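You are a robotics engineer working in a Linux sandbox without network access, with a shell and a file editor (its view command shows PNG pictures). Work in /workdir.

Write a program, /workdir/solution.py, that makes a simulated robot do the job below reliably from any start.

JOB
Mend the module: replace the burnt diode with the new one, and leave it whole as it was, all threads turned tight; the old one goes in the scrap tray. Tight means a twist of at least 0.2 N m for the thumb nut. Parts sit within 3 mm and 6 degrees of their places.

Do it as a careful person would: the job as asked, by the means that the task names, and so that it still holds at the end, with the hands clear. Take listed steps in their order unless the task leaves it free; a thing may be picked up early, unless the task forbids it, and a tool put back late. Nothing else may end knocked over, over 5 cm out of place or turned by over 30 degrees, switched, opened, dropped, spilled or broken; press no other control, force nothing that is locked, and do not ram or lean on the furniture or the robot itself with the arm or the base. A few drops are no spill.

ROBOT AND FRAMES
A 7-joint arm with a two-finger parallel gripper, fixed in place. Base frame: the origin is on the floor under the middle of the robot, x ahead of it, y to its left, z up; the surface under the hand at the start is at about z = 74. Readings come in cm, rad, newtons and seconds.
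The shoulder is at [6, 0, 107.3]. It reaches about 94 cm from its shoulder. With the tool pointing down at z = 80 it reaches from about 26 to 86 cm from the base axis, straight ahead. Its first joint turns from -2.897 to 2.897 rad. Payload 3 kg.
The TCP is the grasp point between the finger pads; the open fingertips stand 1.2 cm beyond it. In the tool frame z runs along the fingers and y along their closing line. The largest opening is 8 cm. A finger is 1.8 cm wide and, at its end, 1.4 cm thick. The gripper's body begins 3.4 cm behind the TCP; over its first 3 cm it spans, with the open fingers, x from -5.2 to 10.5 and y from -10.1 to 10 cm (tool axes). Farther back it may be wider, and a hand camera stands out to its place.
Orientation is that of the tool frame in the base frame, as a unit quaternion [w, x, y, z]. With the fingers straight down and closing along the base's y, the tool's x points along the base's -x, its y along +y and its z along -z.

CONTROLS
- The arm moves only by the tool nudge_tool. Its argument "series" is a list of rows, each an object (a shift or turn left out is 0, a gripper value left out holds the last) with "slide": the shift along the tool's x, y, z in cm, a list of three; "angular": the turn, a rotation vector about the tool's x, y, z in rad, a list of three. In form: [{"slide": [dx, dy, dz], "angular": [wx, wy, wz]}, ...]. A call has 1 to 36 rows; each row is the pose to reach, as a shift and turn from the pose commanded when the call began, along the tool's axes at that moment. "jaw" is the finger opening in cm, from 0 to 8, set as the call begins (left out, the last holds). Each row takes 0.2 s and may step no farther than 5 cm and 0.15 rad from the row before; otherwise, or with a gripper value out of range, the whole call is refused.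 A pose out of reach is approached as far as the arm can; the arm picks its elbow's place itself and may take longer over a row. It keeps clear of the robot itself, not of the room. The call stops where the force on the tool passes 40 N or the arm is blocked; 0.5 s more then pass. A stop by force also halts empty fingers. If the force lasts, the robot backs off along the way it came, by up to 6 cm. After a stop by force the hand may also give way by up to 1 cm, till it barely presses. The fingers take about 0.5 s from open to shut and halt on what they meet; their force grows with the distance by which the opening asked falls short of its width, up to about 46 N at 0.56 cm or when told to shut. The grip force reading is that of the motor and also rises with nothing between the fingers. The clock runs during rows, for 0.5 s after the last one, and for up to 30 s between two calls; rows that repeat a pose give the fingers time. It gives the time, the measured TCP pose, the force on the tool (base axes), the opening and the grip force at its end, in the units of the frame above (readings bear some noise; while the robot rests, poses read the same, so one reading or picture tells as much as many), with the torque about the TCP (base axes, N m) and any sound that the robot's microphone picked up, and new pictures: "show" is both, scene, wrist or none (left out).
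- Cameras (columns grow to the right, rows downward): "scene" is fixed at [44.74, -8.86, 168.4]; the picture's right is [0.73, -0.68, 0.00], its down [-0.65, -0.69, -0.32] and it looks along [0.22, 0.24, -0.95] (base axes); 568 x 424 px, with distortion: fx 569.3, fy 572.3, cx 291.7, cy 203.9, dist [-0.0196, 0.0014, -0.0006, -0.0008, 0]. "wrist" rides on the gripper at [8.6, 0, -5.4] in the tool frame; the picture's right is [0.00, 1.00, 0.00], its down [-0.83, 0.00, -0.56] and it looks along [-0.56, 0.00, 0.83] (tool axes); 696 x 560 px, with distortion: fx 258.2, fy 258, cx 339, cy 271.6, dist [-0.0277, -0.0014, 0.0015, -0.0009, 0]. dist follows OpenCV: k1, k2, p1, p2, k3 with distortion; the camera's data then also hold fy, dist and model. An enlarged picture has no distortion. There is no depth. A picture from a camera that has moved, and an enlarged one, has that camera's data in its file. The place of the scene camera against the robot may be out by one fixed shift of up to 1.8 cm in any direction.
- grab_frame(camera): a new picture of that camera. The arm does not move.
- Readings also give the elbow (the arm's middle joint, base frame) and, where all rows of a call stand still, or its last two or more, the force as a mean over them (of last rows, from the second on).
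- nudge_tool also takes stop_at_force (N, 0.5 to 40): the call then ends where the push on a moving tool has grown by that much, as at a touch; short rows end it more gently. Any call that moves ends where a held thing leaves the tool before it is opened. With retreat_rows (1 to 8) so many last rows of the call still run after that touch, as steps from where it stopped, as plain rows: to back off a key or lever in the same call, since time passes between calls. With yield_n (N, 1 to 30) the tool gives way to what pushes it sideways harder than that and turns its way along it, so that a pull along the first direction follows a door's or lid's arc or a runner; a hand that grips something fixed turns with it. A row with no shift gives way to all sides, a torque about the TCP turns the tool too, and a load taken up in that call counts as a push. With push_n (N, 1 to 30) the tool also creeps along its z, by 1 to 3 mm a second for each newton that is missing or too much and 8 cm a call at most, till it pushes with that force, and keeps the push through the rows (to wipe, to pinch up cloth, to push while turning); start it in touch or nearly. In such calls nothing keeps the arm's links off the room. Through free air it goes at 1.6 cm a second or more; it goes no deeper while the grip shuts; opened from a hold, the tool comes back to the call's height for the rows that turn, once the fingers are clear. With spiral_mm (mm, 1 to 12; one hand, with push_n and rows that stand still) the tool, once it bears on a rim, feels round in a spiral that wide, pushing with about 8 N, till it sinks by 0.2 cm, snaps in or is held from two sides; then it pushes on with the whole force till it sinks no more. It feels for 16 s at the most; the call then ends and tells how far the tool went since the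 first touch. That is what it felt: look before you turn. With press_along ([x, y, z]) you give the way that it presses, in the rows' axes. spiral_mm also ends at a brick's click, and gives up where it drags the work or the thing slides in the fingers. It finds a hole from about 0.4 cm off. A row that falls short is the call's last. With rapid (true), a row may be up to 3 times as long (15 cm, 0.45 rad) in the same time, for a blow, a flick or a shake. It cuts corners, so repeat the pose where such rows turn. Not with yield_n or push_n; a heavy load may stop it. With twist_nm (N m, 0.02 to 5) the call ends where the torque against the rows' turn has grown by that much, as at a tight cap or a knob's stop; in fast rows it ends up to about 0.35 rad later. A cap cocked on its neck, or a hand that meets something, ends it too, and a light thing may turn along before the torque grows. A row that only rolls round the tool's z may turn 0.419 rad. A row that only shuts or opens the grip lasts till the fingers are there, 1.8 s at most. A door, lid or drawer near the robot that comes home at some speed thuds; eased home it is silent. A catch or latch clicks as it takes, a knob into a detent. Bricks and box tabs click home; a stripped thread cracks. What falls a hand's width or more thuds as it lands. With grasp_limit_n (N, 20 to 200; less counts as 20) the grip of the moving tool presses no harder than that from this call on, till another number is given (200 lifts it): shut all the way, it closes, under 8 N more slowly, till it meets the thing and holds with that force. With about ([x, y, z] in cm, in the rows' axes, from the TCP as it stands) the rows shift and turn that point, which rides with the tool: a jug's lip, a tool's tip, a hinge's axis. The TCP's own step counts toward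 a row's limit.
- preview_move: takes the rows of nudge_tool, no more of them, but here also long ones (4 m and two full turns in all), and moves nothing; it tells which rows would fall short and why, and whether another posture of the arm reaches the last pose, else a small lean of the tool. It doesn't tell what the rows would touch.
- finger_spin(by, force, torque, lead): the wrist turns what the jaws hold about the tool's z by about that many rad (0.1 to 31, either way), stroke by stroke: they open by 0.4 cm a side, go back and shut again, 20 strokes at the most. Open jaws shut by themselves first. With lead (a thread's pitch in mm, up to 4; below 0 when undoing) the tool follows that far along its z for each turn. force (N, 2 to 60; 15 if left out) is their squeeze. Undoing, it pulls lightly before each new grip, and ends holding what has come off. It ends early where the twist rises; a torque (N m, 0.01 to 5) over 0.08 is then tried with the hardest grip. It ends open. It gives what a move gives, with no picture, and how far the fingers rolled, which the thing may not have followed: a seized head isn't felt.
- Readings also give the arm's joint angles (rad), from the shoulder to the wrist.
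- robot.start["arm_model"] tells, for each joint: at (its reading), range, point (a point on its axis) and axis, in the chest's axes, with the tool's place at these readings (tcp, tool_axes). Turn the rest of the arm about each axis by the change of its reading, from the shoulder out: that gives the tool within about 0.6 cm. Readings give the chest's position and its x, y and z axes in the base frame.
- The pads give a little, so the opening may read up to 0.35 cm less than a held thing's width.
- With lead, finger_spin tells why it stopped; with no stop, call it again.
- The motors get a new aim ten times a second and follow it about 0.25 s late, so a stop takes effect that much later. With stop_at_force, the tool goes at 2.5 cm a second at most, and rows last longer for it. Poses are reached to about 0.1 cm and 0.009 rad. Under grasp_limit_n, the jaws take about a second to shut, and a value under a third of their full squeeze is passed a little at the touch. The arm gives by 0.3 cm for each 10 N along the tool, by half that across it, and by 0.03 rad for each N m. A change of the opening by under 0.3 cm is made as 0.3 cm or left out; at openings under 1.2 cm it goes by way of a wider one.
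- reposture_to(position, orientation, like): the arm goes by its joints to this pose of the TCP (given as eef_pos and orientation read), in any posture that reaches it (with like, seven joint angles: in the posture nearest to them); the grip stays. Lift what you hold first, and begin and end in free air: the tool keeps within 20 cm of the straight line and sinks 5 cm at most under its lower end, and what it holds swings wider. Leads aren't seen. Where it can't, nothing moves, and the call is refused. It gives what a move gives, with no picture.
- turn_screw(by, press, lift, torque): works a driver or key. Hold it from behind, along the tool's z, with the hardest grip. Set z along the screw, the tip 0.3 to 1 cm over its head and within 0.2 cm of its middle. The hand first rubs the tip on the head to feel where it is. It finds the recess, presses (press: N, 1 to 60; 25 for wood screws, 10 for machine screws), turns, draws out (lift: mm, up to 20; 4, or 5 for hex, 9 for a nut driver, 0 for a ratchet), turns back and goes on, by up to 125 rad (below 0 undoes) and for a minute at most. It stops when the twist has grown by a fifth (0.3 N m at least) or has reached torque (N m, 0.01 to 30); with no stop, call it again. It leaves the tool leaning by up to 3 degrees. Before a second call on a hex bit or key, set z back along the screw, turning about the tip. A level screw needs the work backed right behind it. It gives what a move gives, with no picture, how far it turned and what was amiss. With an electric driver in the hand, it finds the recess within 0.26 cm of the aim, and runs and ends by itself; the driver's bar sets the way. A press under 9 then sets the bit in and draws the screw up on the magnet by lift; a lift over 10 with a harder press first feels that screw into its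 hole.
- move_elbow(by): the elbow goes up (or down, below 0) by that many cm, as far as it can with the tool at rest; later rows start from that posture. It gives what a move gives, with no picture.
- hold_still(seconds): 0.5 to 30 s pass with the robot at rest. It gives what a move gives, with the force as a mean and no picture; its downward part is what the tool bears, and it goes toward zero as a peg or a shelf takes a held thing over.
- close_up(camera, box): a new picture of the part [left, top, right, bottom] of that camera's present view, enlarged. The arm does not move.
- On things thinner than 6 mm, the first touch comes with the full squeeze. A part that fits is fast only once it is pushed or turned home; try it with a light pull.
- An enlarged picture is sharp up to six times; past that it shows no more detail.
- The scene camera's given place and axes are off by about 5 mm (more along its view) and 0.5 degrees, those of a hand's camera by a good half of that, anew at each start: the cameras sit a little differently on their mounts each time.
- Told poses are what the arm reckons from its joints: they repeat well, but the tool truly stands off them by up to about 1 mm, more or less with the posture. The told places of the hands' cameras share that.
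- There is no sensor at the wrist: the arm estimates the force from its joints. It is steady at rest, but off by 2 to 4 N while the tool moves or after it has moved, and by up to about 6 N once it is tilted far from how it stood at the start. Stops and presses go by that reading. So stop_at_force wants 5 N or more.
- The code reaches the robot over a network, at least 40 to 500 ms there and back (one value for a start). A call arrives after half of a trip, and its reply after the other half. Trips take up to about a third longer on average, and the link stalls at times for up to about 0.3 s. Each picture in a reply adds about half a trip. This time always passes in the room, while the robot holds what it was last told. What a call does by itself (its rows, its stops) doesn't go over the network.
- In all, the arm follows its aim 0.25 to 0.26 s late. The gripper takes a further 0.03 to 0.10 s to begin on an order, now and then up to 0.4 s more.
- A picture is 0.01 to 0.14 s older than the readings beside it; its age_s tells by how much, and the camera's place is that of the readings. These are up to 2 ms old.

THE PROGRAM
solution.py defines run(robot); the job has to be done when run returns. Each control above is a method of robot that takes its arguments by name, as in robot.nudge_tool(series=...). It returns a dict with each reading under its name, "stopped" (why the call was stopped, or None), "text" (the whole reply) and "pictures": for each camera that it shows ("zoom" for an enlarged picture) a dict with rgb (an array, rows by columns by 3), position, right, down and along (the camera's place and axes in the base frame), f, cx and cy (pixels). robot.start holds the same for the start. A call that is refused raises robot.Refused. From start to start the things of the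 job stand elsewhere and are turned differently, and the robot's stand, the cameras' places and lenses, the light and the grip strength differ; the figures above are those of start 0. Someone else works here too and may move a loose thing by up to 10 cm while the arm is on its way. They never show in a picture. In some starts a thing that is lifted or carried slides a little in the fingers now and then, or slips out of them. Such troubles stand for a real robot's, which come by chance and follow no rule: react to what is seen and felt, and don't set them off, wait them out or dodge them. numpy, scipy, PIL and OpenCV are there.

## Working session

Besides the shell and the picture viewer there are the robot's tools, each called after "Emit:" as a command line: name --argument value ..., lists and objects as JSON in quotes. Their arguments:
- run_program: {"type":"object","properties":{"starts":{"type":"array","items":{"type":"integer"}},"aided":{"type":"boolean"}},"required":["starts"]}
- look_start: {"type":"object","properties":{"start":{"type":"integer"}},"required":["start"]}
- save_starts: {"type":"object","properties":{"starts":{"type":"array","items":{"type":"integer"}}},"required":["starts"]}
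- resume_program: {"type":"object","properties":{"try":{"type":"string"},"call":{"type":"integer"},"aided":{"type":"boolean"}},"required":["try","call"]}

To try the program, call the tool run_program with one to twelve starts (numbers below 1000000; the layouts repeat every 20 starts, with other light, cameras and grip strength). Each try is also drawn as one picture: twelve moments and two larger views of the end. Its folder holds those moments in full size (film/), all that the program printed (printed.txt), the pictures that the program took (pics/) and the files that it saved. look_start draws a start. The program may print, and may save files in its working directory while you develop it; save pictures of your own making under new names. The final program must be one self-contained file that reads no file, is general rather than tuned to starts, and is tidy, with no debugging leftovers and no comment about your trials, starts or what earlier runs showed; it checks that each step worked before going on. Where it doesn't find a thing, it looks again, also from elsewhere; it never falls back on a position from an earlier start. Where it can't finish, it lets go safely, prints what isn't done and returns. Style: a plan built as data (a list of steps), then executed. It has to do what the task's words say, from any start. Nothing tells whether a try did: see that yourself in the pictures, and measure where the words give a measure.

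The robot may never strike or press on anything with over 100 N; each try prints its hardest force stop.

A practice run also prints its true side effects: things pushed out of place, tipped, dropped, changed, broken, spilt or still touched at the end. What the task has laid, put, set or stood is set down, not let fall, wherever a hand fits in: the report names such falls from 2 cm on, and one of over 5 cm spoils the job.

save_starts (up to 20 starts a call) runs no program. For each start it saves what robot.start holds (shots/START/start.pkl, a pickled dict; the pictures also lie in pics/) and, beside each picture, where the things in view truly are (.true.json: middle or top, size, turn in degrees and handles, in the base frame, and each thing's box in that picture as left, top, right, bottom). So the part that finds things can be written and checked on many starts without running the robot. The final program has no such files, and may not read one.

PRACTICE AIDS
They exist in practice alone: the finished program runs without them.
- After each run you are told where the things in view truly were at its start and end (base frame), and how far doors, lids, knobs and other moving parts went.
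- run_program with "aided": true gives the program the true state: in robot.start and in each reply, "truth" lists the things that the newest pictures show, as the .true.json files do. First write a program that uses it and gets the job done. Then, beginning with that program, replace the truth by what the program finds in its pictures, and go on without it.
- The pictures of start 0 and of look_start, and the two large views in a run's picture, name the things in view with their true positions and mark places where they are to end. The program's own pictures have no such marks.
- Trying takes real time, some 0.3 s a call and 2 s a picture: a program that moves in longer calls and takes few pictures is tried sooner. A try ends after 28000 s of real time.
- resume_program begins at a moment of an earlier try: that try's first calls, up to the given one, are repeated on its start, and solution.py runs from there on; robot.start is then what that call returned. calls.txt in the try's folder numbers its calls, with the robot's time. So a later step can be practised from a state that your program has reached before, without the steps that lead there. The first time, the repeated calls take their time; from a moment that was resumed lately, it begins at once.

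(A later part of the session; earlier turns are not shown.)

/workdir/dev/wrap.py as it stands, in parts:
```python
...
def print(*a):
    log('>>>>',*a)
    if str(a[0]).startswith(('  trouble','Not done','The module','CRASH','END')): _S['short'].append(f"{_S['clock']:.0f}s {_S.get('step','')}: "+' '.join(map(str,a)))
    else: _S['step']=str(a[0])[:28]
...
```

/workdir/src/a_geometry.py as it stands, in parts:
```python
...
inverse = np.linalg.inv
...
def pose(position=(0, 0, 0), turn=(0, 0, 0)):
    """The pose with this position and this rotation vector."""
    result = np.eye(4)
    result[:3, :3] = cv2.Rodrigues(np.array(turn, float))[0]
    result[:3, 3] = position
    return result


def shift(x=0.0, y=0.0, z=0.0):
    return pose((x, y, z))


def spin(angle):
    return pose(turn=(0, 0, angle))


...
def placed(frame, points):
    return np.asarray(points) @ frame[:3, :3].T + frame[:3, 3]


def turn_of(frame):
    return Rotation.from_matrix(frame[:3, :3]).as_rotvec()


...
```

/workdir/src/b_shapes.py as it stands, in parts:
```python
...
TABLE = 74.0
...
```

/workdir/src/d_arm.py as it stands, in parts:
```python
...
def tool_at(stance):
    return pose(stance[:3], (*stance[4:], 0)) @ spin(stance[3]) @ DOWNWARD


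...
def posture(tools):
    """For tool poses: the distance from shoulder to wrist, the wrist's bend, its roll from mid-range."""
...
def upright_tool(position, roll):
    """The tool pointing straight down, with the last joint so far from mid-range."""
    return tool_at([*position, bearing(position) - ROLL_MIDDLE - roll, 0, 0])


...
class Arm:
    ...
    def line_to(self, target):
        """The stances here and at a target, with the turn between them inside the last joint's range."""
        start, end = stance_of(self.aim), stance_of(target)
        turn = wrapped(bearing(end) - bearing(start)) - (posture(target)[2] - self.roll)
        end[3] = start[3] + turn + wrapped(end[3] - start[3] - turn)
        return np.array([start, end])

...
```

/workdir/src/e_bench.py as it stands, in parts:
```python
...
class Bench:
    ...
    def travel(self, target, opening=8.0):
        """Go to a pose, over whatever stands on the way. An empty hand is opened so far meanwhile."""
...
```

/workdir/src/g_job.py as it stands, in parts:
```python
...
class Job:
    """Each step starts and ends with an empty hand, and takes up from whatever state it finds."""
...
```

```bash
cd /workdir && cat src/g_job.py
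```

```text
# ---------------------------------------------------------------------------------------------
# The work
# ---------------------------------------------------------------------------------------------

STROKE = 4.6
STROKE_ADVANCE = THREAD_PITCH * STROKE / (2 * np.pi)
NUT_SQUEEZE = 2.3
TIGHTENING_TORQUE = 0.4


class Job:
    """Each step starts and ends with an empty hand, and takes up from whatever state it finds."""

    def __init__(self, robot):
        self.arm = Arm(robot)
        self.bench = Bench(self.arm)
        self.eyes = Eyes(robot, self.bench)
        self.module = self.bench.module

    # ----- picking and placing

    def reach_for(self, thing, tool):
        """Bring the open fingers down round a thing."""
        self.bench.travel(shift(z=HOVER) @ tool, thing.kind.opening)
        for _ in range(2):
            if not self.arm.feel_down(tool):
                self.arm.settle(tool)
                return
        raise Trouble(f"the fingers met something on their way to the {thing.name}")

    def grip(self, thing, hold):
        """Shut the fingers on a thing and lift it clear."""
        self.arm.set_jaw(0)
        width = min(thing.kind.grips, key=lambda grip: -abs(placed(spin(-grip[0]), hold[:3, 1])[0]))[1]
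        if abs(self.arm.opening - width + 0.08) > 0.3:
            thing.known = thing.base is self.module
            self.let_go(thing.kind.opening)
            raise Trouble(f"the fingers missed the {thing.name}")
        thing.put(self.arm.frame @ inverse(hold), self.arm)
        self.arm.carrying = True
        self.lift()

    def lift(self):
        room = self.bench.room([self.arm.aim], self.arm.opening, margin=0.5)[0]
        self.arm.rise(np.clip(1.2 - room, 2, 8), step=0.6)

    def let_go(self, opening):
        self.arm.set_jaw(opening)
        self.arm.rise(HOVER, step=1.0)

    def pick(self, thing, places=None):
        for _ in range(5):
            if thing.base is self.module:
                self.eyes.inspect()
            elif not thing.known:
                self.eyes.find(thing)
            hold, before = self.bench.plan_hold(thing, places), thing.frame
            if thing.base is not self.module:
                self.bench.travel(shift(z=HOVER) @ before @ hold, min(thing.kind.opening + 2, 8))
                if not self.eyes.check(thing) or gap(before, thing.frame)[0] > 0.5:
                    continue
            self.reach_for(thing, thing.frame @ hold)
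            self.grip(thing, hold)
            return
        raise Trouble(f"the {thing.name} does not stay in one place")

    def hover(self, thing, places, height):
        """Hold a thing so high over the best of some places. Gives that place, or None if none suits its hold."""
        for _ in range(3):
            goal, before = self.bench.choose(thing, places), thing.local
            if goal is None:
                return None
            self.bench.travel(shift(z=height) @ goal @ inverse(thing.local))
            if not self.eyes.check_in_hand(thing):
                raise Trouble(f"the {thing.name} has turned in the fingers")
            if gap(before, thing.local)[1] < 0.05:
                break
        return goal

    def bring(self, thing, places, height):
        """Fetch a thing to above one of some places, changing grip on the way where that is needed."""
        for _ in range(4):
            self.pick(thing, places)
            goal = self.hover(thing, places, height)
            if goal is not None:
                return goal
            self.set_down(thing, self.bench.stopovers(thing, places))
        raise Trouble(f"no grip on the {thing.name} suits its place")

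    def lower(self, thing, goal):
        """Sink a held thing on to a place till it bears. Gives how far above the place it has stopped."""
        tool = goal @ inverse(thing.local)
        self.arm.settle(shift(z=self.arm.aim[2, 3] - tool[2, 3]) @ tool)
        for _ in range(3):
            before = self.arm.frame[2, 3]
            touched = self.arm.feel_down(tool, beyond=0.7)
            if not touched or self.arm.frame[2, 3] < tool[2, 3] + 0.15 or self.arm.frame[2, 3] > before - 0.1:
                break
        return self.arm.frame[2, 3] - tool[2, 3]

    def release(self, thing, goal):
        """Set a held thing down on the level place under it."""
        if self.lower(thing, goal) > 0.6:
            raise Trouble(f"something is in the way under the {thing.name}")
        if goal[2, 2] > 0.8:
            level = placed(goal, corners(thing.kind.bounds))[:, 2].min()
            goal = shift(*goal[:2, 3], level) @ spin(yaw_of(goal))
        thing.put(goal)
        self.let_go(thing.kind.opening)

    def set_down(self, thing, places):
        goal = self.hover(thing, places, HOVER - 1)
        if goal is None:
            raise Trouble(f"the {thing.name} can't be set down as it is held")
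        self.release(thing, goal)

    def put_aside(self, thing):
        """See to it that a part lies clear of the box."""
        if thing.base is None and not thing.known:
            self.eyes.find(thing)
        if thing.base is None and placed(thing.frame, corners(thing.kind.bounds))[:, 2].min() < TABLE + 1.0:
            return
        if thing.base is not self.arm:
            self.pick(thing)
        self.set_down(thing, self.bench.parking(thing))

    def over_seat(self, part, turns, height):
        """Fetch a part to above its seat on the module. Gives the pose in which it is to sit."""
        self.eyes.inspect()
        seats = np.array([self.module.frame @ seat for seat in turns])
        goal = self.bring(part, Places(seats, most_lean=0.25), height)
        self.eyes.confirm_module()
        return goal

    # ----- nuts

    def over_stud(self, nut, roll):
        return upright_tool(nut.middle + GRIP_DEPTH * UP, roll)

    def unscrew(self, nut):
        self.eyes.inspect()
        self.reach_for(nut, self.over_stud(nut, STROKE / 2))
        while nut.local[2, 3] + STROKE_ADVANCE < NUT_FREE:
            self.arm.stroke(-STROKE, -STROKE_ADVANCE, NUT_SQUEEZE)
            if abs(self.arm.opening - NUT.grips[0][1]) > 0.25:
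                self.let_go(NUT.opening)
                raise Trouble(f"the fingers missed the {nut.name}")
            nut.local = shift(z=STROKE_ADVANCE) @ nut.local
            self.arm.stroke(STROKE, 0, NUT.opening)
            self.arm.settle(self.over_stud(nut, STROKE / 2))
        for _ in range(4):
            if "come off" in self.arm.spin_fingers(by=-15, force=30, lead=-10 * THREAD_PITCH)["text"]:
                self.grip(nut, holds_of(NUT, [0.0])[0])
                return
        raise Trouble(f"the {nut.name} does not come off")

    def start_thread(self, nut, goal):
        """Set a held nut on its stud and give it the first stroke, about the stud's axis."""
        if abs(self.lower(nut, shift(z=NUT_FREE - NUT_SEAT) @ goal)) > 0.2:
            raise Trouble(f"the {nut.name} missed its stud")
        tool, stud = self.arm.frame, goal[:3, 3]
        angle = STROKE / 2 - posture(tool)[2]
        shares = np.linspace(0, 1, int(angle / 0.14) + 2)[1:]
        self.arm.follow([shift(z=-0.08 - STROKE_ADVANCE * share) @ spin_about(stud, -angle * share) @ tool
                         for share in shares])
        nut.mount(self.module, nut.seat)
        nut.local = shift(z=NUT_FREE - NUT_SEAT - STROKE_ADVANCE * angle / STROKE) @ nut.seat
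        self.arm.set_jaw(NUT.opening)
        self.arm.settle(self.over_stud(nut, STROKE / 2))

    def run_down(self, nut):
        """Turn a started nut down and tight."""
        while nut.local[2, 3] - STROKE_ADVANCE > NUT_SEAT:
            self.arm.stroke(-STROKE, 0, NUT.opening)
            self.arm.settle(self.over_stud(nut, -STROKE / 2))
            self.arm.stroke(STROKE, STROKE_ADVANCE, NUT_SQUEEZE)
            nut.local = shift(z=-STROKE_ADVANCE) @ nut.local
        self.arm.stroke(-STROKE, 0, NUT.opening)
        nut.local = nut.seat
        for _ in range(5):
            self.arm.settle(self.over_stud(nut, -STROKE / 2))
            reply = self.arm.spin_fingers(by=12, force=50, lead=10 * THREAD_PITCH, torque=TIGHTENING_TORQUE)
            if "twist at the wrist rose" in reply["text"] or "turns too hard" in reply["text"]:
                self.let_go(NUT.opening)
                return
        raise Trouble(f"the {nut.name} does not come tight")

    # ----- the steps of the plan

    def survey(self):
        self.eyes.survey()

    def locate(self, thing):
        if not thing.known:
            self.eyes.find(thing)

    def take_off_nut(self, nut):
        if nut.base is self.module:
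            self.unscrew(nut)
        self.put_aside(nut)

    def read_sink(self):
        self.eyes.read_sink()

    def read_diodes(self):
        self.eyes.read_diodes()

    def scrap(self, diode):
        tray = self.bench["scrap tray"]
        if diode.base is None:
            self.locate(diode)
        if not self._in_tray(diode):
            self.locate(tray)
            before = tray.frame
            lies = [spin(turn) @ diode.kind.resting(rest) for turn in np.arange(8) * np.pi / 4
                    for rest in diode.kind.rests]
            goal = self.bring(diode, Places(before @ shift(z=TRAY_FLOOR) @ np.array(lies)), HOVER + 1)
            tray.known = self.eyes.spot_large(tray, [self.eyes.wide()])
            if not tray.known or gap(before, tray.frame)[0] > 2:
                raise Trouble("the tray has moved")
            self.release(diode, goal)
            if not self.eyes.check(diode):
                self.eyes.find(diode)
        if not self._in_tray(diode):
            raise Trouble(f"the {diode.name} is not in the tray")

    def _in_tray(self, thing):
        tray = self.bench["scrap tray"]
        return tray.known and (np.abs(placed(inverse(tray.frame), thing.middle)) < TRAY.bounds[1]).all()

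    def fit(self, part, force):
        """Lower a part on to its seat, and press it home with this force if it stops short."""
        if part.base is self.module:
            self.put_aside(part)
        goal = self.over_seat(part, [part.seat], STUD_TOP + 0.8 - part.seat[2, 3])
        if self.lower(part, goal) > 0.15:
            self.arm.press_down(force)
        if part.kind is not DIODE:
            self.lower(part, goal)
        if abs(part.frame[2, 3] - goal[2, 3]) > 0.25:
            raise Trouble(f"the {part.name} does not go home")
        part.mount(self.module, part.seat)
        self.let_go(part.kind.opening)
        self.eyes.verify(part)

    def screw_on(self, nut):
        if nut.base is self.module:
            self.take_off_nut(nut)
        self.eyes.inspect()
        self.locate(nut)
        seats = np.array([self.module.frame @ nut.seat @ spin(turn) for turn in NUT.twins])
        goal = self.bring(nut, Places(seats, most_lean=0.15), 2.5)
        self.eyes.confirm_module()
        start = self.over_stud(Thing(nut.name, NUT, local=goal), -STROKE / 2 + 0.2)
        turn = stance_of(start)[3] - stance_of(goal @ inverse(nut.local))[3]
        goal = spin_about(goal[:3, 3], turn) @ goal
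        self.bench.travel(shift(z=2.5) @ goal @ inverse(nut.local))
        self.eyes.check_in_hand(nut)
        self.start_thread(nut, goal)
        self.run_down(nut)
        self.eyes.verify(nut)

    def withdraw(self):
        point = self.arm.aim[:3, 3] * (0.8, 0.8, 0) + (TABLE + 25) * UP
        self.bench.travel(upright_tool(point, np.clip(self.arm.roll, -2, 2)))

    # ----- after a trouble

    def recover(self):
        """Get back to an empty hand in free air."""
        thing = self.bench.held
        if thing and not self.arm.carrying:
            thing.put(thing.frame)
            thing.known = False
        if not self.bench.held:
            self.let_go(min(self.arm.opening + 1.3, 8))
            return
        self.lift()
        self.eyes.check_in_hand(thing)
        goal = self.bench.choose(thing, self.bench.parking(thing))
        if goal is not None:
            self.bench.travel(shift(z=HOVER) @ goal @ inverse(thing.local))
        self.arm.feel_down(shift(z=TABLE + 1.3 - self.arm.aim[2, 3]) @ self.arm.aim)
        thing.put(thing.frame)
        thing.known = False
        self.let_go(thing.kind.opening)


@dataclass
class Step:
    words: str
    action: object
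    thing: str = None
    settings: tuple = ()


PLAN = [
    Step("survey the table", Job.survey),
    Step("find the scrap tray", Job.locate, "scrap tray"),
    Step("find the new diode", Job.locate, "new diode"),
    Step("take off the first thumb nut", Job.take_off_nut, "first nut"),
    Step("take off the second thumb nut", Job.take_off_nut, "second nut"),
    Step("take off the lid", Job.put_aside, "lid"),
    Step("look at the heat sink", Job.read_sink),
    Step("take off the heat sink", Job.put_aside, "heat sink"),
    Step("look at the diodes", Job.read_diodes),
    Step("put the burnt diode in the scrap tray", Job.scrap, "burnt diode"),
    Step("plug in the new diode", Job.fit, "new diode", (24,)),
    Step("put the heat sink back", Job.fit, "heat sink", (8,)),
    Step("put the lid back", Job.fit, "lid", (8,)),
    Step("screw the second thumb nut on tight", Job.screw_on, "second nut"),
    Step("screw the first thumb nut on tight", Job.screw_on, "first nut"),
]
ATTEMPTS = 4


def attempt(action, *arguments, troubles):
    """Tells whether an action went through; prints why if it did not."""
    try:
        action(*arguments)
    except troubles as trouble:
        print(f"  trouble: {trouble}")
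        return False
    return True


def carry_out(job, step, troubles):
    things = [job.bench[step.thing]] if step.thing else []
    for _ in range(ATTEMPTS):
        if attempt(step.action, job, *things, *step.settings, troubles=troubles):
            return True
        if not any(attempt(job.recover, troubles=troubles) for _ in range(ATTEMPTS)):
            break
    return False


def run(robot):
    job, troubles = Job(robot), (Trouble, robot.Refused)
    for index, step in enumerate(PLAN):
        print(step.words)
        if not carry_out(job, step, troubles):
            print("Not done: " + "; ".join(later.words for later in PLAN[index:]))
            break
    else:
        print("The module is mended.")
    attempt(job.withdraw, troubles=troubles)
```

```bash
cd /workdir && cat dev/wrap.py dev/mk.sh dev/show.sh dev/e7.py dev/tr.py dev/pv.py
```

```text
# ======================= development wrapper =======================
import sys as _sys, time as _time, pickle as _pickle, traceback as _tb
np.set_printoptions(precision=2, suppress=True, linewidth=220)
_LOG=[]; _S=dict(clock=0,truth={},pics=0,calls=[],short=[],job=None,n=0)
def log(*a): _LOG.append(f"[{_S['clock']:6.1f} #{_S['n']}] "+' '.join(str(x) for x in a))
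def print(*a):
    log('>>>>',*a)
    if str(a[0]).startswith(('  trouble','Not done','The module','CRASH','END')): _S['short'].append(f"{_S['clock']:.0f}s {_S.get('step','')}: "+' '.join(map(str,a)))
    else: _S['step']=str(a[0])[:28]
def _who(k=2):
    f=_sys._getframe(k); out=[]
    while f and len(out)<3:
        if f.f_code.co_name[0]!='<': out.append(f.f_code.co_name)
        f=f.f_back
    return '<'.join(out)
def _six(T): return np.r_[T[:3,3],np.degrees(turn_of(T))]
_fp=fit_pose
def fit_pose(views,shape,guess,spread,hiders=(),pivot=None):
    t=_time.process_time(); T,s=_fp(views,shape,guess,spread,hiders,pivot)
    P=shift(*guess[:3,3]) if pivot is None else pivot
    log('fit',_who(),'pic',[getattr(v,'no',None) for v in views],f'share {s:.2f} change',_six(inverse(P)@T@inverse(guess)@P),f'{_time.process_time()-t:.1f}s'); return T,s
_sc=search_colours
def search_colours(views,shape,place,spread,lying=np.eye(4),trials=1000):
    T,s=_sc(views,shape,place,spread,lying,trials)
    if s>0.3: log('   colours',_who(),[getattr(v,'no',None) for v in views],f'{s:.2f}',_six(T))
    return T,s
_vi=View.__init__
def _vinit(self,picture,*a,**k): _vi(self,picture,*a,**k); self.no=picture.get('no')
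View.__init__=_vinit
_NAMES={'module':'upturned module','lid':'diode box lid','first nut':'thumb nut','second nut':'thumb nut','new diode':'diode','holder':'diode holder'}
_put=Thing.put
def _tput(self,frame,base=None):
    _put(self,frame,base); c=placed(frame,(0,0,3.15) if self.name=='module' else self.kind.bounds.mean(0))
    ts=_S['truth'].get(_NAMES.get(self.name,self.name),[]); out=''
    if ts:
        t=min(ts,key=lambda t:length(c-t['centre'])); out=f"err {c-t['centre']} yaw {np.degrees(wrapped(yaw_of(frame)-np.radians(t['yaw']))):.1f} tilt {t['tilt']}"
    log('  put',self.name,_who(),'hand' if base is not None else '',_six(frame),out)
Thing.put=_tput
class _Rec:
    def __init__(s,r):
        s.r=r; s.Refused=r.Refused; s.start=r.start; s.note('start',{},r.start)
    def note(s,name,kw,rep):
        _S['clock']=rep.get('clock',_S['clock'])
        for cam,p in rep.get('pictures',{}).items(): p['no']=_S['pics']; _S['pics']+=1
        if rep.get('truth'):
            _S['truth']={}
            for t in rep['truth']:
                if 'centre' in t: _S['truth'].setdefault(t['name'],[]).append(t)
        _S['calls'].append((name,kw,{**rep,'pictures':{c:{k:v for k,v in p.items() if k!='rgb'} for c,p in rep.get('pictures',{}).items()}}))
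        if name not in('start','grab_frame','close_up'):
            extra=rep['text'].split('chest axes')[-1].split('\n',1)[1:]
            extra=[l for l in ''.join(extra).split('\n') if l and not l.startswith('stops so far')]
            log('    ',name[:6],_who(4),len(kw.get('series',[])),{k:v for k,v in kw.items() if k!='series'},np.array(rep['eef_pos']),'F',rep['wrist_force'],'w',rep['grip_width'],rep['finger_force'],'q7',rep['joint angles'][6],*[e[:110] for e in extra])
    def __getattr__(s,name):
        def call(**kw):
            _S['n']+=1
            if _S['n']>1500: raise SystemError('too many calls')
            rep=getattr(s.r,name)(**kw); s.note(name,kw,rep); return rep
        return call
_ji=Job.__init__
def _jinit(self,robot): _ji(self,robot); _S['job']=self
Job.__init__=_jinit
_run=run
def run(robot,folder='.'):
    try: _run(_Rec(robot))
    except Exception: print('CRASH',_tb.format_exc()[-900:])
    finally:
        j=_S['job']
        if j: log('mounting',_six(j.eyes.mounting),j.eyes.white)
        print('END',f'cpu {_time.process_time():.0f}s')
        open(folder+'/log.txt','w').write('\n'.join(_LOG)+'\n'); _pickle.dump(_S['calls'],open(folder+'/calls.pkl','wb'))
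        _sys.stdout.write('\n'.join(_S['short'])[-2200:]+'\n')
#!/bin/bash
cd /workdir; cat src/*.py $1 dev/wrap.py > solution.py; python -c "import ast;ast.parse(open('solution.py').read())"
#!/bin/bash
# show.sh folder from to n
sed -n "/$2/,/$3/p" runs/$1/log.txt | sed 's/nudge_ _send<//; s/follow<//; s/<attempt//; s/the force on the tool changed by as much as was asked.*/touch/; s/  */ /g' | cut -c1-${5:-200} | awk '/fit check_in_hand/{c++; if(c%3!=1 && SH=="") next} {print}' SH=$SH | head -${4:-80}

def run(robot):
    import pickle
    w=pickle.load(open('/workdir/shots/6/start.pkl','rb'))
    robot.start['pictures']=robot.grab_frame(camera='wrist')['pictures']
    job=Job(robot); b=job.bench; arm=job.arm
    job.eyes.white={'wrist':np.array([175,180,181.5]),'scene':np.array([185,190,192.])}
    job.eyes.mounting=pose((-0.06,0.18,0.06),np.radians((-0.15,0.17,-0.17)))
    P=lambda x,y,z,a: shift(x,y,z)@spin(np.radians(a))
    b.module.put(P(42.69,57.09,74,-46.48)); b['heat sink'].put(P(30.79,45.79,74,-46.5)); b['holder'].put(P(30.36,76.78,74,-44.5)); b['leaflet'].put(P(66.66,65.44,74,-35.7))
    d=b['new diode']; d.put(P(24.15,80.31,76.0,157.13),arm); arm.carrying=True
    def tell(w):
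        v=job.eyes.close(arm.frame[:3,3]+corners(grown(np.zeros((2,3)),3)))
        t=[(placed(inverse(b.module.frame),t['centre']),t['yaw'],t['tilt']) for t in _S['truth'].get('diode',[]) if length(t['centre']-arm.frame[:3,3])<5]
        print('END',w,*flat(t))
    M=b.module.frame
    for deg,gapy in ((8,0.3),(8,0.4),(5,0.3),(8,0.2),(12,0.25)):
        th=np.radians(deg)
        foot=shift(-4,-11+0.6/np.cos(th)+1.4*np.tan(th)+gapy,0.6)
        goals=np.array([M@foot@pose(turn=(th,0,0))@spin(a) for a in (0,np.pi)])
        tools=goals@inverse(d.local)
        goal=goals[(np.abs(posture(tools)[2])).argmin()]
        print('END room',b.room(tools,1.8,0.0),posture(tools))
        away=shift(*0.5*M[:3,1])
        b.travel(shift(z=2.5)@away@goal@inverse(d.local))
        arm.feel_down(shift(z=0.2)@away@goal@inverse(d.local))
        h=job.lower(d,goal); tell(f'{deg} {gapy} lowered {h:.2f}')
        arm.set_jaw(3.5); robot.hold_still(seconds=1); tell('open'); robot.hold_still(seconds=15); tell('25 s')
        if deg==12: break
        if min(_S['truth']['diode'],key=lambda t:length(t['centre']-arm.frame[:3,3]))['tilt']>45: return
        arm.set_jaw(0); arm.carrying=True
        t=min(_S['truth']['diode'],key=lambda t:length(t['centre']-arm.frame[:3,3]))
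        # put it back to upright relation by truth
        extra=np.radians(t['tilt'])-th
        d.put(goal@pose(turn=(extra*np.sign(goal[:3,0]@M[:3,0]),0,0)),arm)
        arm.rise(2.5,0.3)
    arm.rise(4,0.5)
    up=M@foot
    holds=holds_of(DIODE,[0.0])[:2]; tools=shift(z=0.2)@up@holds; hold=inverse(up)@tools[np.abs(posture(tools)[2]).argmin()]
    d.put(up); job.reach_for(d,up@hold); tell('around'); job.grip(d,hold); tell(f'gripped {arm.opening}')
    # pivot test: stand it, loosen, lean 35 deg, shut, and back
    goal=M@shift(-8,-6.5,0.6)@spin(yaw_of(inverse(M)@d.frame))
    b.travel(shift(z=2.5)@goal@inverse(d.local)); job.lower(d,goal); tell('stood')
    for lean in (0.6,0.0):
        arm.set_jaw(1.6); tell('loose')
        hs=holds_of(DIODE,[lean])[:2]; hold=min(hs,key=lambda h:gap(h,inverse(d.local))[1])
        arm.move(goal@hold,0.5); tell('turned'); arm.set_jaw(0); tell(f'shut {arm.opening}'); d.put(arm.frame@inverse(hold),arm)
import pickle,sys,numpy as np
np.set_printoptions(precision=2,suppress=True,linewidth=200)
run,name,a,b=sys.argv[1],sys.argv[2],int(sys.argv[3]),int(sys.argv[4])
C=pickle.load(open(f'/workdir/runs/{run}/calls.pkl','rb'))
for i in range(a,min(b+1,len(C))):
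    n,kw,r=C[i]; ts=[t for t in r.get('truth',[]) if t['name']==name and 'centre' in t]
    if 'eef_pos' in r: p=np.array(r['eef_pos'])
    t=min(ts,key=lambda t:np.linalg.norm(t['centre']-p)) if ts else None
    print(i,n[:6],kw.get('jaw',''),p,r.get('grip_width'),r.get('wrist_force'),t and (t['centre'],t['yaw'],t['tilt']))
"""pv.py run cols scale n n n : tile the numbered pictures of a run"""
import sys; sys.path.insert(0,'/workdir/dev')
from dl import *
def pics(run): return sorted(glob.glob(f'/workdir/runs/{run}/pics/*.png'))
if __name__=='__main__':
    ims=[]
    for a in sys.argv[4:]:
        run,n=(a.split(':') if ':' in a else (sys.argv[1],a)); f=pics(run)[int(n)]; im=cv2.imread(f); im=(255*(im/255)**0.75).astype(np.uint8)
        cv2.putText(im,f'{run[4:]}:{n}',(5,25),0,0.8,(0,0,255),2); ims.append(im)
    tile(ims,int(sys.argv[2]),float(sys.argv[3]))
```

```bash
cd /workdir && cat dev/fake.py dev/dl.py; ls runs shots | head -80
```

```text
"""crude offline stand-in: python fake.py seed [fault=step:kind ...]"""
import sys, os
sys.path.insert(0,'/workdir/dev')
from dl import *
G={}; exec(compile(source()+open('/workdir/dev/wrap.py').read(),'sol','exec'),G)
def boxf(b,col):
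    out=[]
    for ax in range(3):
        for sd in (0,1):
            a,c=(ax+1)%3,(ax+2)%3; q=np.zeros((4,3)); q[:,ax]=b[sd,ax]; q[:,a]=b[[0,1,1,0],a]; q[:,c]=b[[0,0,1,1],c]
            out.append((q if sd else q[::-1],col))
    return out
def disc(r,z,col,x=0,y=0,n=20,up=True):
    a=np.arange(n)*2*np.pi/n; q=np.c_[x+r*np.cos(a),y+r*np.sin(a),np.full(n,z)]; return [(q if up else q[::-1],col)]
def cyl(r,z0,z1,col,x=0,y=0,n=12):
    t=disc(r,z1,col,x,y,n)[0][0]; b=t*[1,1,0]+[0,0,z0]
    return [(t,col),(b[::-1],col)]+[(np.array([b[i],b[(i+1)%n],t[(i+1)%n],t[i]]),col) for i in range(n)]
DK,GO,PA,TA,ME=(42,42,42),(170,125,35),(180,180,175),(130,100,72),(130,133,136)
def dio(col): return boxf(block(1.4,1.2,.9,2.7,-.2),col)+boxf(block(.4,1.2,.9,2.7,.7),(135,135,135))+cyl(.15,0,.9,(190,150,90),-.45,n=8)+cyl(.15,0,.9,(190,150,90),.45,n=8)
MESH={'module':boxf(BACK_SHEET,PA)+flat(boxf(w,(140,142,145)) for w in walls(FRAME,BACK_SHEET))+boxf(block(13.58,5.58,.6,1.0),(25,25,25))+flat(boxf(w,DK) for w in walls(BOX_BASE,block(13,5,0,1)))+boxf(SOCKET_STRIP,(65,68,70))+flat(cyl(.3,3.8,6.15,ME,x)+cyl(.2,6.15,6.3,(170,170,170),x)+cyl(.6,1,3.8,DK,x) for x in STUDS),
 'lid':boxf(LID.bounds,DK)+[(np.array([(-2,-1.64,3.205),(2,-1.64,3.205),(0,1.78,3.205)]),(190,150,20))]+flat(disc(.38,3.205,(90,70,50),x) for x in STUDS),
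 'heat sink':flat(boxf(b,ME) for b in SINK.shape.boxes)+flat(disc(.38,.305,(80,60,40),x) for x in STUDS),
 'nut':cyl(1.32,0,1.5,GO,n=24)+disc(.32,1.505,(70,40,10))+disc(.32,-.005,(70,40,10),up=False),
 'diode':dio(DK),'burnt diode':dio((85,48,32)),
 'scrap tray':flat(boxf(b,(190,150,20)) for b in TRAY.solids),'holder':boxf(HOLDER.bounds,(60,100,170)),
 'leaflet':[(np.array([(-21,0,0),(21,0,0),(21,14,26),(-21,14,26.)]),PA)],
 'table':boxf(block(130,62,-2,0,x=18,y=14),TA)}
KIND={'module':MODULE,'lid':LID,'heat sink':SINK,'nut':NUT,'diode':DIODE,'burnt diode':BURNT_DIODE,'scrap tray':TRAY,'holder':HOLDER,'leaflet':LEAFLET}
def render(cam,f,cx,cy,size,items):
    W,H=size; im=np.zeros((H,W,3),np.float32)+(50,60,85); zb=np.full((H,W),1e9,np.float32); B=inverse(cam)
    for T,mesh in items:
        L=B@T
        for q,col in mesh:
            p=q@L[:3,:3].T+L[:3,3]; n=np.cross(p[1]-p[0],p[2]-p[1]); n/=length(n); d=n@p[0]
            if d>=0 or p[:,2].max()<1: continue
            if p[:,2].min()<1:
                o=[]
                for a,b in zip(p,np.roll(p,-1,0)):
                    if a[2]>=1: o.append(a)
                    if (a[2]>=1)!=(b[2]>=1): o.append(a+(b-a)*(1-a[2])/(b[2]-a[2]))
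                p=np.array(o)
            px=p[:,:2]/p[:,2:]*f+(cx,cy); x0,y0=np.clip(px.min(0)-1,0,size).astype(int); x1,y1=np.clip(px.max(0)+2,0,size).astype(int)
            if x1<=x0 or y1<=y0: continue
            X,Y=np.meshgrid(np.arange(x0,x1,dtype=np.float32),np.arange(y0,y1,dtype=np.float32),sparse=True); m=np.ones((y1-y0,x1-x0),bool)
            for a,b in zip(px,np.roll(px,-1,0)): m&=(b[0]-a[0])*(Y-a[1])-(b[1]-a[1])*(X-a[0])<=0
            z=d/(n[0]*(X-cx)/f+n[1]*(Y-cy)/f+n[2]+1e-12); m&=z<zb[y0:y1,x0:x1]; zb[y0:y1,x0:x1][m]=z[m]
            wn=cam[:3,:3]@n; im[y0:y1,x0:x1][m]=np.array(col)*(0.68+0.32*wn[2]+0.1*wn[0]+0.05*wn[1])
    return np.clip(cv2.GaussianBlur(im,(0,0),.7)+np.random.normal(0,1.2,(H,W,1)),0,255).astype(np.uint8)
class Fake:
    class Refused(Exception): pass
    def __init__(s,seed,faults=()):
        r=s.rng=np.random.default_rng(seed); s.faults=list(faults); s.clock=0; s.notes=[]; s.pics=[]
        d=pickle.load(open(f'/workdir/shots/{seed%20}/start.pkl','rb')); s.scene=d['pictures']['scene']
        tr={t['name']:t for t in json.load(open(f'/workdir/shots/{seed%20}/pics/000_scene.true.json'))['things'] if 'centre' in t}
        m=tr['upturned module']; M=tp(*m['centre'][:2],m['yaw']); di=tr['diode']; s.T={}
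        def add(n,k,T): s.T[n]=Thing(n,KIND[k],None,T,True); s.T[n].mesh=MESH[k]
        add('module','module',M); s.table=M
        s.way=spin(np.pi*r.integers(2)); s.slot=r.integers(3)
        s.seats={'lid':shift(z=LID_SEAT),'heat sink':shift(z=SINK_SEAT)}
        for n,T in s.seats.items(): add(n,n,M@T)
        for i,x in enumerate(STUDS): add(f'nut{i}','nut',M@shift(x,0,NUT_SEAT))
        for i,x in enumerate(SOCKETS): add('burnt' if i==s.slot else f'd{i}','burnt diode' if i==s.slot else 'diode',M@shift(x,0,DIODE_SEAT)@s.way)
        add('new','diode',tp(*di['centre'][:2],di['yaw'] if seed<20 else r.uniform(0,360)))
        add('scrap tray','scrap tray',M@shift(27,r.uniform(-3,8)))
        for _ in range(50):
            add('holder','holder',M@shift(-23,r.uniform(-1,10)))
            if length(s.T['holder'].middle-s.T['new'].middle)>7: break
        for _ in range(200):
            add('leaflet','leaflet',M@shift(r.uniform(-12,15),r.uniform(21,30))@spin(r.uniform(-.2,.2)))
            p=placed(inverse(s.T['leaflet'].frame),s.T['new'].middle)
            if p[1]<-7 or p[0]<-28: break
        s.tool=s.cmd=pose(d['eef_pos'])@DOWNWARD; s.w=8; s.held=None; s.thread={'nut0':0.,'nut1':0.}
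        s.on=np.eye(4); s.on[:3,:3]=Rotation.from_matrix(np.array([[0,1,0],[-.829,0,-.559],[-.559,0,.829]]).T).as_matrix(); s.on[:3,3]=(8.6,0,-5.4)
        s.mount=pose(r.normal(0,.15,3),r.normal(0,.003,3)); s.smount=pose(r.normal(0,.7,3),r.normal(0,.005,3))
        s.start=s.reply(); s.start['pictures']={c:s.shot(c) for c in('scene','wrist')}
    def shot(s,c,box=None):
        items=[(t.frame,t.mesh) for t in s.T.values()]+[(s.table,MESH['table']),(s.tool,flat(boxf(b,(35,35,35) if i<2 else (140,150,155)) for i,b in enumerate(finger_boxes(s.w)))+boxf(grown(PALM,-.15),(150,150,155)))]
        if c=='scene': told=View(s.scene).told; f,cx,cy,size,mt=s.scene['f'],s.scene['cx'],s.scene['cy'],(568,424),s.smount
        else: told=s.tool@s.on; f,cx,cy,size,mt=258,339,271.6,(696,560),s.mount
        if box: k=696/(box[2]-box[0]); f,cx,cy=f*k,(cx-box[0])*k,(cy-box[1])*k
        p=dict(rgb=render(told@mt,f,cx,cy,size,items),position=told[:3,3],right=told[:3,0],down=told[:3,1],along=told[:3,2],f=f,cx=cx,cy=cy); s.pics.append(p['rgb']); return p
    def truth(s):
        nm=lambda n,t:{'module':'upturned module','lid':'diode box lid','burnt':'burnt diode','holder':'diode holder'}.get(n,'thumb nut' if t.kind is NUT else 'diode' if t.kind is DIODE else n)
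        return [dict(name=nm(n,t),centre=placed(t.frame,(0,0,3.15) if n=='module' else t.kind.bounds.mean(0)),yaw=np.degrees(yaw_of(t.frame)),tilt=round(np.degrees(np.arccos(np.clip(t.frame[2,2],-1,1))))) for n,t in s.T.items()]
    def reply(s,stopped=None,text=''):
        q=Rotation.from_matrix(s.tool[:3,:3]).as_quat(); s.clock+=.8
        return {'eef_pos':s.tool[:3,3].round(2).tolist(),'orientation':[q[3],*q[:3]],'grip_width':round(s.w,2),'finger_force':0,'wrist_force':[],'joint angles':[0]*6+[round(posture(s.tool)[2]+ROLL_MIDDLE,2)],'stopped':stopped,'text':'chest axes\n'+text+(stopped or ''),'clock':s.clock,'pictures':{}}
    def grab_frame(s,camera): return {'pictures':{camera:s.shot(camera)},'truth':s.truth()}
    def close_up(s,camera,box):
        assert 0<=box[0]<box[2]<=696 and 0<=box[1]<box[3]<=560,box
        return {'pictures':{'zoom':s.shot(camera,box)},'truth':s.truth()}
    def note(s,*a):
        m=f"{s.clock:.0f}s "+' '.join(map(str,a))
        if not s.notes or s.notes[-1].split(' ',1)[1]!=m.split(' ',1)[1]: s.notes.append(m); G['log']('!!!!',*a)
    def others(s,t): return [o for o in s.T.values() if o is not t]
    def gap_below(s,t,pushed=False):
        L=inverse(s.T['module'].frame)@t.frame; z=L[2,3]
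        if L[2,2]>.99:
            if t.name in s.seats and max(min(length(placed(L,(x,0,0))[:2]-(u,0)) for u in STUDS) for x in STUDS)<.18: return z-s.seats[t.name][2,3]
            if t.kind is NUT and min(length(L[:2,3]-(u,0)) for u in STUDS)<.14: return z-NUT_FREE
            if t.name in('new','burnt') and length(L[:2,3]-(SOCKETS[s.slot],0))<.3 and abs(L[1,0])<.1: return z-(DIODE_SEAT if pushed or z<1.9 else 2.0)
        pts=surface(grown(t.kind.bounds,-.001),.5)
        return Relief(s.others(t),-0.1).room(t.frame[None],pts)[0]
    def drop(s,t,wild=False):
        if wild:
            rest=t.kind.rests[s.rng.integers(len(t.kind.rests))]
            for _ in range(100):
                t.local=shift(*t.middle[:2]+s.rng.normal(0,1,2),90)@spin(yaw_of(t.frame)+s.rng.normal(0,.15 if len(t.kind.rests)==1 else 2))@t.kind.resting(rest)
                lv=Relief(s.others(t),1.0).at(placed(t.frame,surface(t.kind.bounds,.7)))
                if np.ptp(lv)<.01: break
        elif t.frame[2,2]>.85: t.local=shift(*t.frame[:3,3]+UP*.01)@spin(yaw_of(t.frame))
        g=s.gap_below(t); t.local=shift(z=-g)@t.local
        if g>.8: s.note('fell',t.name,round(g,1),G['_six'](t.frame))
    def jaw(s,w):
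        if s.held and w>s.w:
            t=s.held; s.held=None
            if t.name not in s.thread: s.drop(t)
        if not s.held and w<s.w:
            for t in s.T.values():
                L=inverse(s.tool)@t.frame; c=placed(L,(0,0,t.kind.middle))
                if t.kind.grips and abs(c[0])<1.1 and abs(c[1])<s.w/2 and -.6<c[2]<1.5:
                    a,wd=max(t.kind.grips,key=lambda g:abs((L@spin(g[0]))[1,0]))
                    if w>=wd: continue
                    if t.name not in s.thread and t.name not in('burnt',):
                        ax=(L@spin(a))[:3,0]; ax=ax*np.sign(ax[1]); L=shift(c[0],0,c[2])@pose(turn=np.cross(ax,(0,1,0)))@shift(*-c)@L; t.local=s.tool@L
                    s.held,s.L,s.w=t,L,wd-.07; s.lifted=0; return
        if not s.held: s.w=w
    def step(s,T,guard):
        st,bend,roll=posture(T)
        if st>71.9 or abs(roll)>2.9 or bend<-.6: s.note('short',st,bend,roll); return 'short'
        old=s.tool; t=s.held; turn=wrapped(stance_of(T)[3]-stance_of(old)[3]) 
        if t and t.name not in s.thread and t.kind is NUT and turn<-.01 and abs(s.gap_below(t))<.12 and abs(t.frame[2,3]-80)<.15: s.thread[t.name]=40.; s.snap(t)
        if t and t.name in s.thread:
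            s.thread[t.name]=max(0,s.thread[t.name]+turn); s.snap(t); s.tool=T
            if length((placed(T,(0,0,.8))-t.middle)[:2])>.4: s.note('dragging nut')
            return
        s.tool=T
        if t:
            t.local=T@s.L; g=s.gap_below(t)
            if g<-.05 and T[2,3]<old[2,3]-1e-4 and (guard or g<-.25):
                s.tool=shift(z=-g)@T; t.local=s.tool@s.L
                if not guard: s.note('rammed with',t.name,round(g,2))
                return 'stopped: force'
            s.lifted+=length(T[:3,3]-old[:3,3])
            for f in s.faults:
                if f[1]==t.name and f[0] in('slip','slide') and s.lifted>float(f[2]):
                    s.faults.remove(f); s.note('FAULT',f)
                    if f[0]=='slip': s.held=None; s.w=0; s.drop(t,True); return 'stopped: the held thing left the tool'
                    s.L=shift(.3,0,.8+.3)@pose(turn=(0,float(f[3]),0))@shift(z=-.8)@s.L; t.local=T@s.L; break
        for f in s.faults:
            if f[0]=='move' and s.clock>float(f[2]) and length(s.T[f[1]].middle-T[:3,3])<float(f[3]):
                s.faults.remove(f); o=s.T[f[1]]; s.note('FAULT',f); keep=o.frame
                for _ in range(200):
                    D=shift(*s.rng.uniform(-7,7,2)); o.local=D@keep; pts=placed(o.frame,surface(o.kind.bounds,1))
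                    if f[1]=='module' or (Relief(s.others(o),1.5).at(pts).max()==TABLE and length((o.middle-SHOULDER)[:2])<86): break
                if f[1]=='module':
                    for x in s.others(o):
                        if (np.abs(placed(inverse(keep),x.middle)[:2])<(17,12)).all() and x is not s.held: x.local=D@x.local
                break
        near=[o for o in s.T.values() if o is not t and not (o.kind.grips and length(o.middle-T[:3,3])<1.2+o.kind.middle*0+4 and abs(placed(inverse(T),o.middle)[1])<.6 and abs(placed(inverse(T),o.middle)[0])<1.5+4*np.sin(lean_of(T)))]
        s.k=getattr(s,'k',0)+1
        if T[2,3]<100 and (guard or s.k%2):
            r=Relief(near,-0.1).room(T[None],hand_points(s.w))[0]
            if r<-.05:
                if not guard: s.note('hand collides',T[:3,3].round(0))
                else: s.tool=old; return 'stopped: force'
    def snap(s,t):
        M=s.T['module'].frame; u=min(STUDS,key=lambda u:length(placed(M,(u,0,6))-t.frame[:3,3])); t.local=M@shift(u,0,NUT_SEAT+min(s.thread[t.name],41)*.1/6.283)
    def nudge_tool(s,series,jaw=None,stop_at_force=None,push_n=None,**kw):
        if not 1<=len(series)<=36: raise s.Refused('rows')
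        P=[pose(r.get('slide',(0,0,0)),r.get('angular',(0,0,0))) for r in series]
        for a,b in zip([np.eye(4)]+P,P):
            d,an=gap(a,b); pure=length(turn_of(inverse(a)@b)[:2])<1e-6
            if d>5 or an>(.419 if pure and d<.05 else .15): raise s.Refused(f'step {d} {an}')
        if jaw is not None: assert 0<=jaw<=8; s.jaw(jaw)
        if push_n:
            if s.held: g=s.gap_below(s.held,push_n>15); s.tool=shift(z=-g)@s.tool; s.held.local=s.tool@s.L
            s.cmd=s.tool; return s.reply('stopped: sank')
        base=s.cmd
        for p in P:
            s.clock+=.2; why=s.step(base@p,stop_at_force)
            if why: s.cmd=s.tool; return s.reply(None if why=='short' else why)
        s.cmd=base@P[-1]; return s.reply()
    def finger_spin(s,by,**kw):
        s.jaw(0); t=s.held; s.clock+=20; text=''
        if t and t.name in s.thread:
            a=np.clip(s.thread[t.name]-by,0,42); s.tool=shift(z=(a-s.thread[t.name])*.1/6.283)@s.tool; s.thread[t.name]=a; s.snap(t); s.cmd=s.tool
            if a>=42: del s.thread[t.name]; s.L=inverse(s.tool)@t.frame; return s.reply(text='stopped: it has come off its thread and is still held')
            if a<=0: text='stopped: the twist at the wrist rose to the torque asked for'
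        s.jaw(3.9); return s.reply(text=text)
    def verdict(s):
        M=s.T['module'].frame; bad=[]
        for n,T in {**s.seats,'new':shift(SOCKETS[s.slot],0,DIODE_SEAT)@s.way}.items():
            d,a=gap(M@T,s.T[n].frame)
            if d>.3 or a>.1: bad.append((n,round(d,2),round(a,2)))
        if s.thread!={'nut0':0,'nut1':0}: bad.append(s.thread)
        if (np.abs(placed(inverse(s.T['scrap tray'].frame),s.T['burnt'].middle))>(5,4,3)).any(): bad.append('burnt')
        return bad or 'OK'
if __name__=='__main__':
    seed=int(sys.argv[1]); f=Fake(seed,[a.split(':') for a in sys.argv[2:]]); out=f'/workdir/dev/fk/{seed}'; os.makedirs(out,exist_ok=True)
    G['run'](f,out); print('seed',seed,f.verdict(),f.notes[:14]); pickle.dump([cv2.imencode('.jpg',p[...,::-1])[1] for p in f.pics],open(out+'/pics.pkl','wb'))
import sys, glob, json, pickle, os, time
import numpy as np, cv2
np.set_printoptions(precision=3, suppress=True, linewidth=200)
def source(upto='z'):
    return ''.join(open(f).read() for f in sorted(glob.glob('/workdir/src/*.py')) if os.path.basename(f)[0]<=upto)
exec(compile(source(),'src','exec'),globals())
def pic(path):
    path=path[:-4] if path.endswith('.png') else path
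    d=json.load(open(path+'.json')); d['rgb']=cv2.imread(path+'.png')[...,::-1].copy(); return d
def overlay(view,items,hiders=(),k=1):
    im=np.clip(255*(view.rgb/255)**0.7,0,255).astype(np.uint8)[...,::-1].copy()
    if k!=1: im=cv2.resize(im,None,fx=k,fy=k,interpolation=cv2.INTER_CUBIC)
    for shape,T in items:
        s=EdgeScan(view,shape,inverse(view.camera)@T,0.1,hiders)
        if not len(s.points): continue
        m,w=s.nearest(np.zeros(len(s.points)),0.025)
        for p,ww in zip(s.start,w):
            cv2.circle(im,tuple(np.rint(((p+.5)*k-.5)*8).astype(int).tolist()),9,(0,255,0) if ww>0.12 else (0,0,255),-1,cv2.LINE_AA,3)
    return im
def tile(ims,cols,sc=1,out='/workdir/dev/t.png'):
    H=max(i.shape[0] for i in ims); W=max(i.shape[1] for i in ims); rows=(len(ims)+cols-1)//cols
    M=np.zeros((rows*H,cols*W,3),np.uint8)
    for k,i in enumerate(ims): M[k//cols*H:k//cols*H+i.shape[0],k%cols*W:k%cols*W+i.shape[1]]=i
    cv2.imwrite(out,cv2.resize(M,None,fx=sc,fy=sc,interpolation=cv2.INTER_AREA))
def tp(x,y,yaw,z=74): return shift(x,y,z)@spin(np.radians(yaw))
def fit_dims(make,p0,obs,rounds=(0.15,0.08,0.04,0.025,0.025),hiders=()):
    """obs: list of (view, pose); make(**p)->Shape"""
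    keys=list(p0); p=np.array([p0[k] for k in keys],float)
    mk=lambda p: make(**dict(zip(keys,p)))
    for w in rounds:
      for it in range(2):
        sh=mk(p); A=np.eye(len(p))*1.0; b=np.zeros(len(p)); fs=[]
        ds=[]
        for k in range(len(p)):
            e=np.eye(len(p))[k]*1e-5; ds.append((mk(p+e).points-sh.points)/1e-5)
        for v,T in obs:
            L=inverse(v.camera)@T; s=EdgeScan(v,sh,L,4*w,hiders)
            if not len(s.points): continue
            idx=[np.flatnonzero((sh.points==q).all(1))[0] for q in s.points]
            m,wt=s.nearest(np.zeros(len(idx)),w); fs.append((wt>.12).mean())
            J=np.column_stack([((v.pixels(placed(L,s.points+1e-3*d[idx]))-s.start)*s.across).sum(1)*1e3 for d in ds])
            W=J.T*wt/max(w*s.scale,1)**2; A+=W@J; b+=W@m
        p+=np.linalg.solve(A,b)
    print({k:round(float(x),3) for k,x in zip(keys,p)},np.array(fs))
    return mk(p)
runs:
002_start1
003_start13
004_start0
005_start0
005_start3
006_start0
007_start0
007_start11
007_start3
007_start9
008_start0
008_start11
008_start13
008_start21
008_start22
008_start28
008_start3
008_start9
009_start0
009_start1
009_start10
009_start12
009_start2
009_start3
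009_start4
009_start5
009_start6
009_start7
009_start8
009_start9
010_start6
011_start6
012_start6
013_start6
014_start6

shots:
0
1
10
11
12
13
14
15
16
17
18
19
2
3
4
5
6
7
8
9
```

```bash
cd /workdir && cat > dev/e8.py <<'EOF'

def run(robot):
    import pickle
    job=Job(robot); arm=job.arm; rng=np.random.default_rng(1); out=[]
    job.bench.travel(upright_tool(placed(spin(0.6),(55,0,TABLE+20)),0))
    for i in range(420):
        far=i%2
        while True:
            r=rng.uniform(76,92) if far else rng.uniform(36,66); b=0.6+rng.uniform(-.5,.6); lean=rng.uniform(0,0.95); a=rng.uniform(-np.pi,np.pi)
            T=tool_at([6+r*np.cos(b),r*np.sin(b),76.7,rng.uniform(-np.pi,np.pi),0,0])@pose(turn=(rng.uniform(-.2,.2),lean*rng.choice([-1,1]),0))
            st,bend,roll=posture(T)
            if abs(roll)<2.9 and bend>-0.7 and (69.5<st<72.3 if far else st<69): break
        st=np.linspace(*arm.line_to(shift(z=6)@T),10)[1:]
        tools=np.array([tool_at(s) for s in st]+[T])
        series=[{'slide':s[:3,3].tolist(),'angular':turn_of(s).tolist()} for s in inverse(arm.aim)@tools]
        try:
            rep=robot.r.preview_move(series=series); out.append((T,{k:v for k,v in rep.items() if k!='pictures'}))
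        except robot.Refused as e: out.append((T,{'text':'REFUSED '+str(e)}))
    pickle.dump(out,open('prev.pkl','wb'))
    print('END',out[0][1])
EOF
dev/mk.sh dev/e8.py
```

```text
(no output)
```

Emit:
run_program --starts '[8]' --aided true

```text
start 8: the program ran to its end; ended at 147 s after 421 calls; force stops 0; side effects: none; picture: runs/015_start8/film.png
truly, at the start (base frame, cm): upturned module middle [31.2, 49.5, 77.1], turned -52.0 degrees; diode box lid middle [31.2, 49.5, 77.8], turned -52.0 degrees; diode middle [37.6, 68.7, 75.3], turned 134.0 degrees; thumb nut middle [28.2, 53.4, 80.1], turned -52.0 degrees; thumb nut middle [34.3, 45.5, 80.1], turned -52.0 degrees; scrap tray top [53.7, 36.5, 74.4], turned -45.0 degrees; scrap tray middle [53.7, 36.5, 75.4], turned -45.0 degrees
truly, at the end (base frame, cm): upturned module middle [31.2, 49.5, 77.1], turned -52.0 degrees; diode box lid middle [31.2, 49.5, 77.8], turned -52.0 degrees; diode middle [37.6, 68.7, 75.3], turned 134.0 degrees; thumb nut middle [28.2, 53.4, 80.1], turned -52.0 degrees; thumb nut middle [34.3, 45.5, 80.1], turned -52.0 degrees; scrap tray top [53.7, 36.5, 74.4], turned -45.0 degrees; scrap tray middle [53.7, 36.5, 75.4], turned -45.0 degrees
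4s : END {'stopped': None, 'text': 'every row is in reach', 'every row is in reach': '', 'truth': [{'name': 'upturned module', 'centre': [31.2, 49.5, 77.1], 'size': [34.0, 24.0, 6.3], 'yaw': -52.0, 'tilt': 0, 'foot_top_z': [74.0, 80.3]}, {'name': 'diode box lid', 'centre': [31.2, 49.5, 77.8], 'size': [13.6, 5.6, 3.2], 'yaw': -52.0, 'tilt': 0, 'foot_top_z': [76.2, 79.4]}, {'name': 'diode', 'centre': [37.6, 68.7, 75.3], 'size': [1.8, 1.2, 2.7], 'yaw': 134.0, 'tilt': 0, 'foot_top_z': [74.0, 76.7]}, {'name': 'thumb nut', 'centre': [28.2, 53.4, 80.1], 'size': [2.7, 2.6, 1.5], 'yaw': -52.0, 'tilt': 0, 'foot_top_z': [79.4, 80.9]}, {'name': 'thumb nut', 'centre': [34.3, 45.5, 80.1], 'size': [2.7, 2.6, 1.5], 'yaw': -52.0, 'tilt': 0, 'foot_top_z': [79.4, 80.9]}, {'name': 'scrap tray', 'top': [53.7, 36.5, 74.4], 'size': [10.0, 8.0], 'yaw': -45.0}, {'name': 'scrap tray', 'centre': [53.7, 36.5, 75.4], 'size': [11.0, 9.0, 2.8], 'yaw': -45.0, 'tilt': 0, 'foot_top_z': [74.0, 76.8]}]}
4s : END cpu 2s
```

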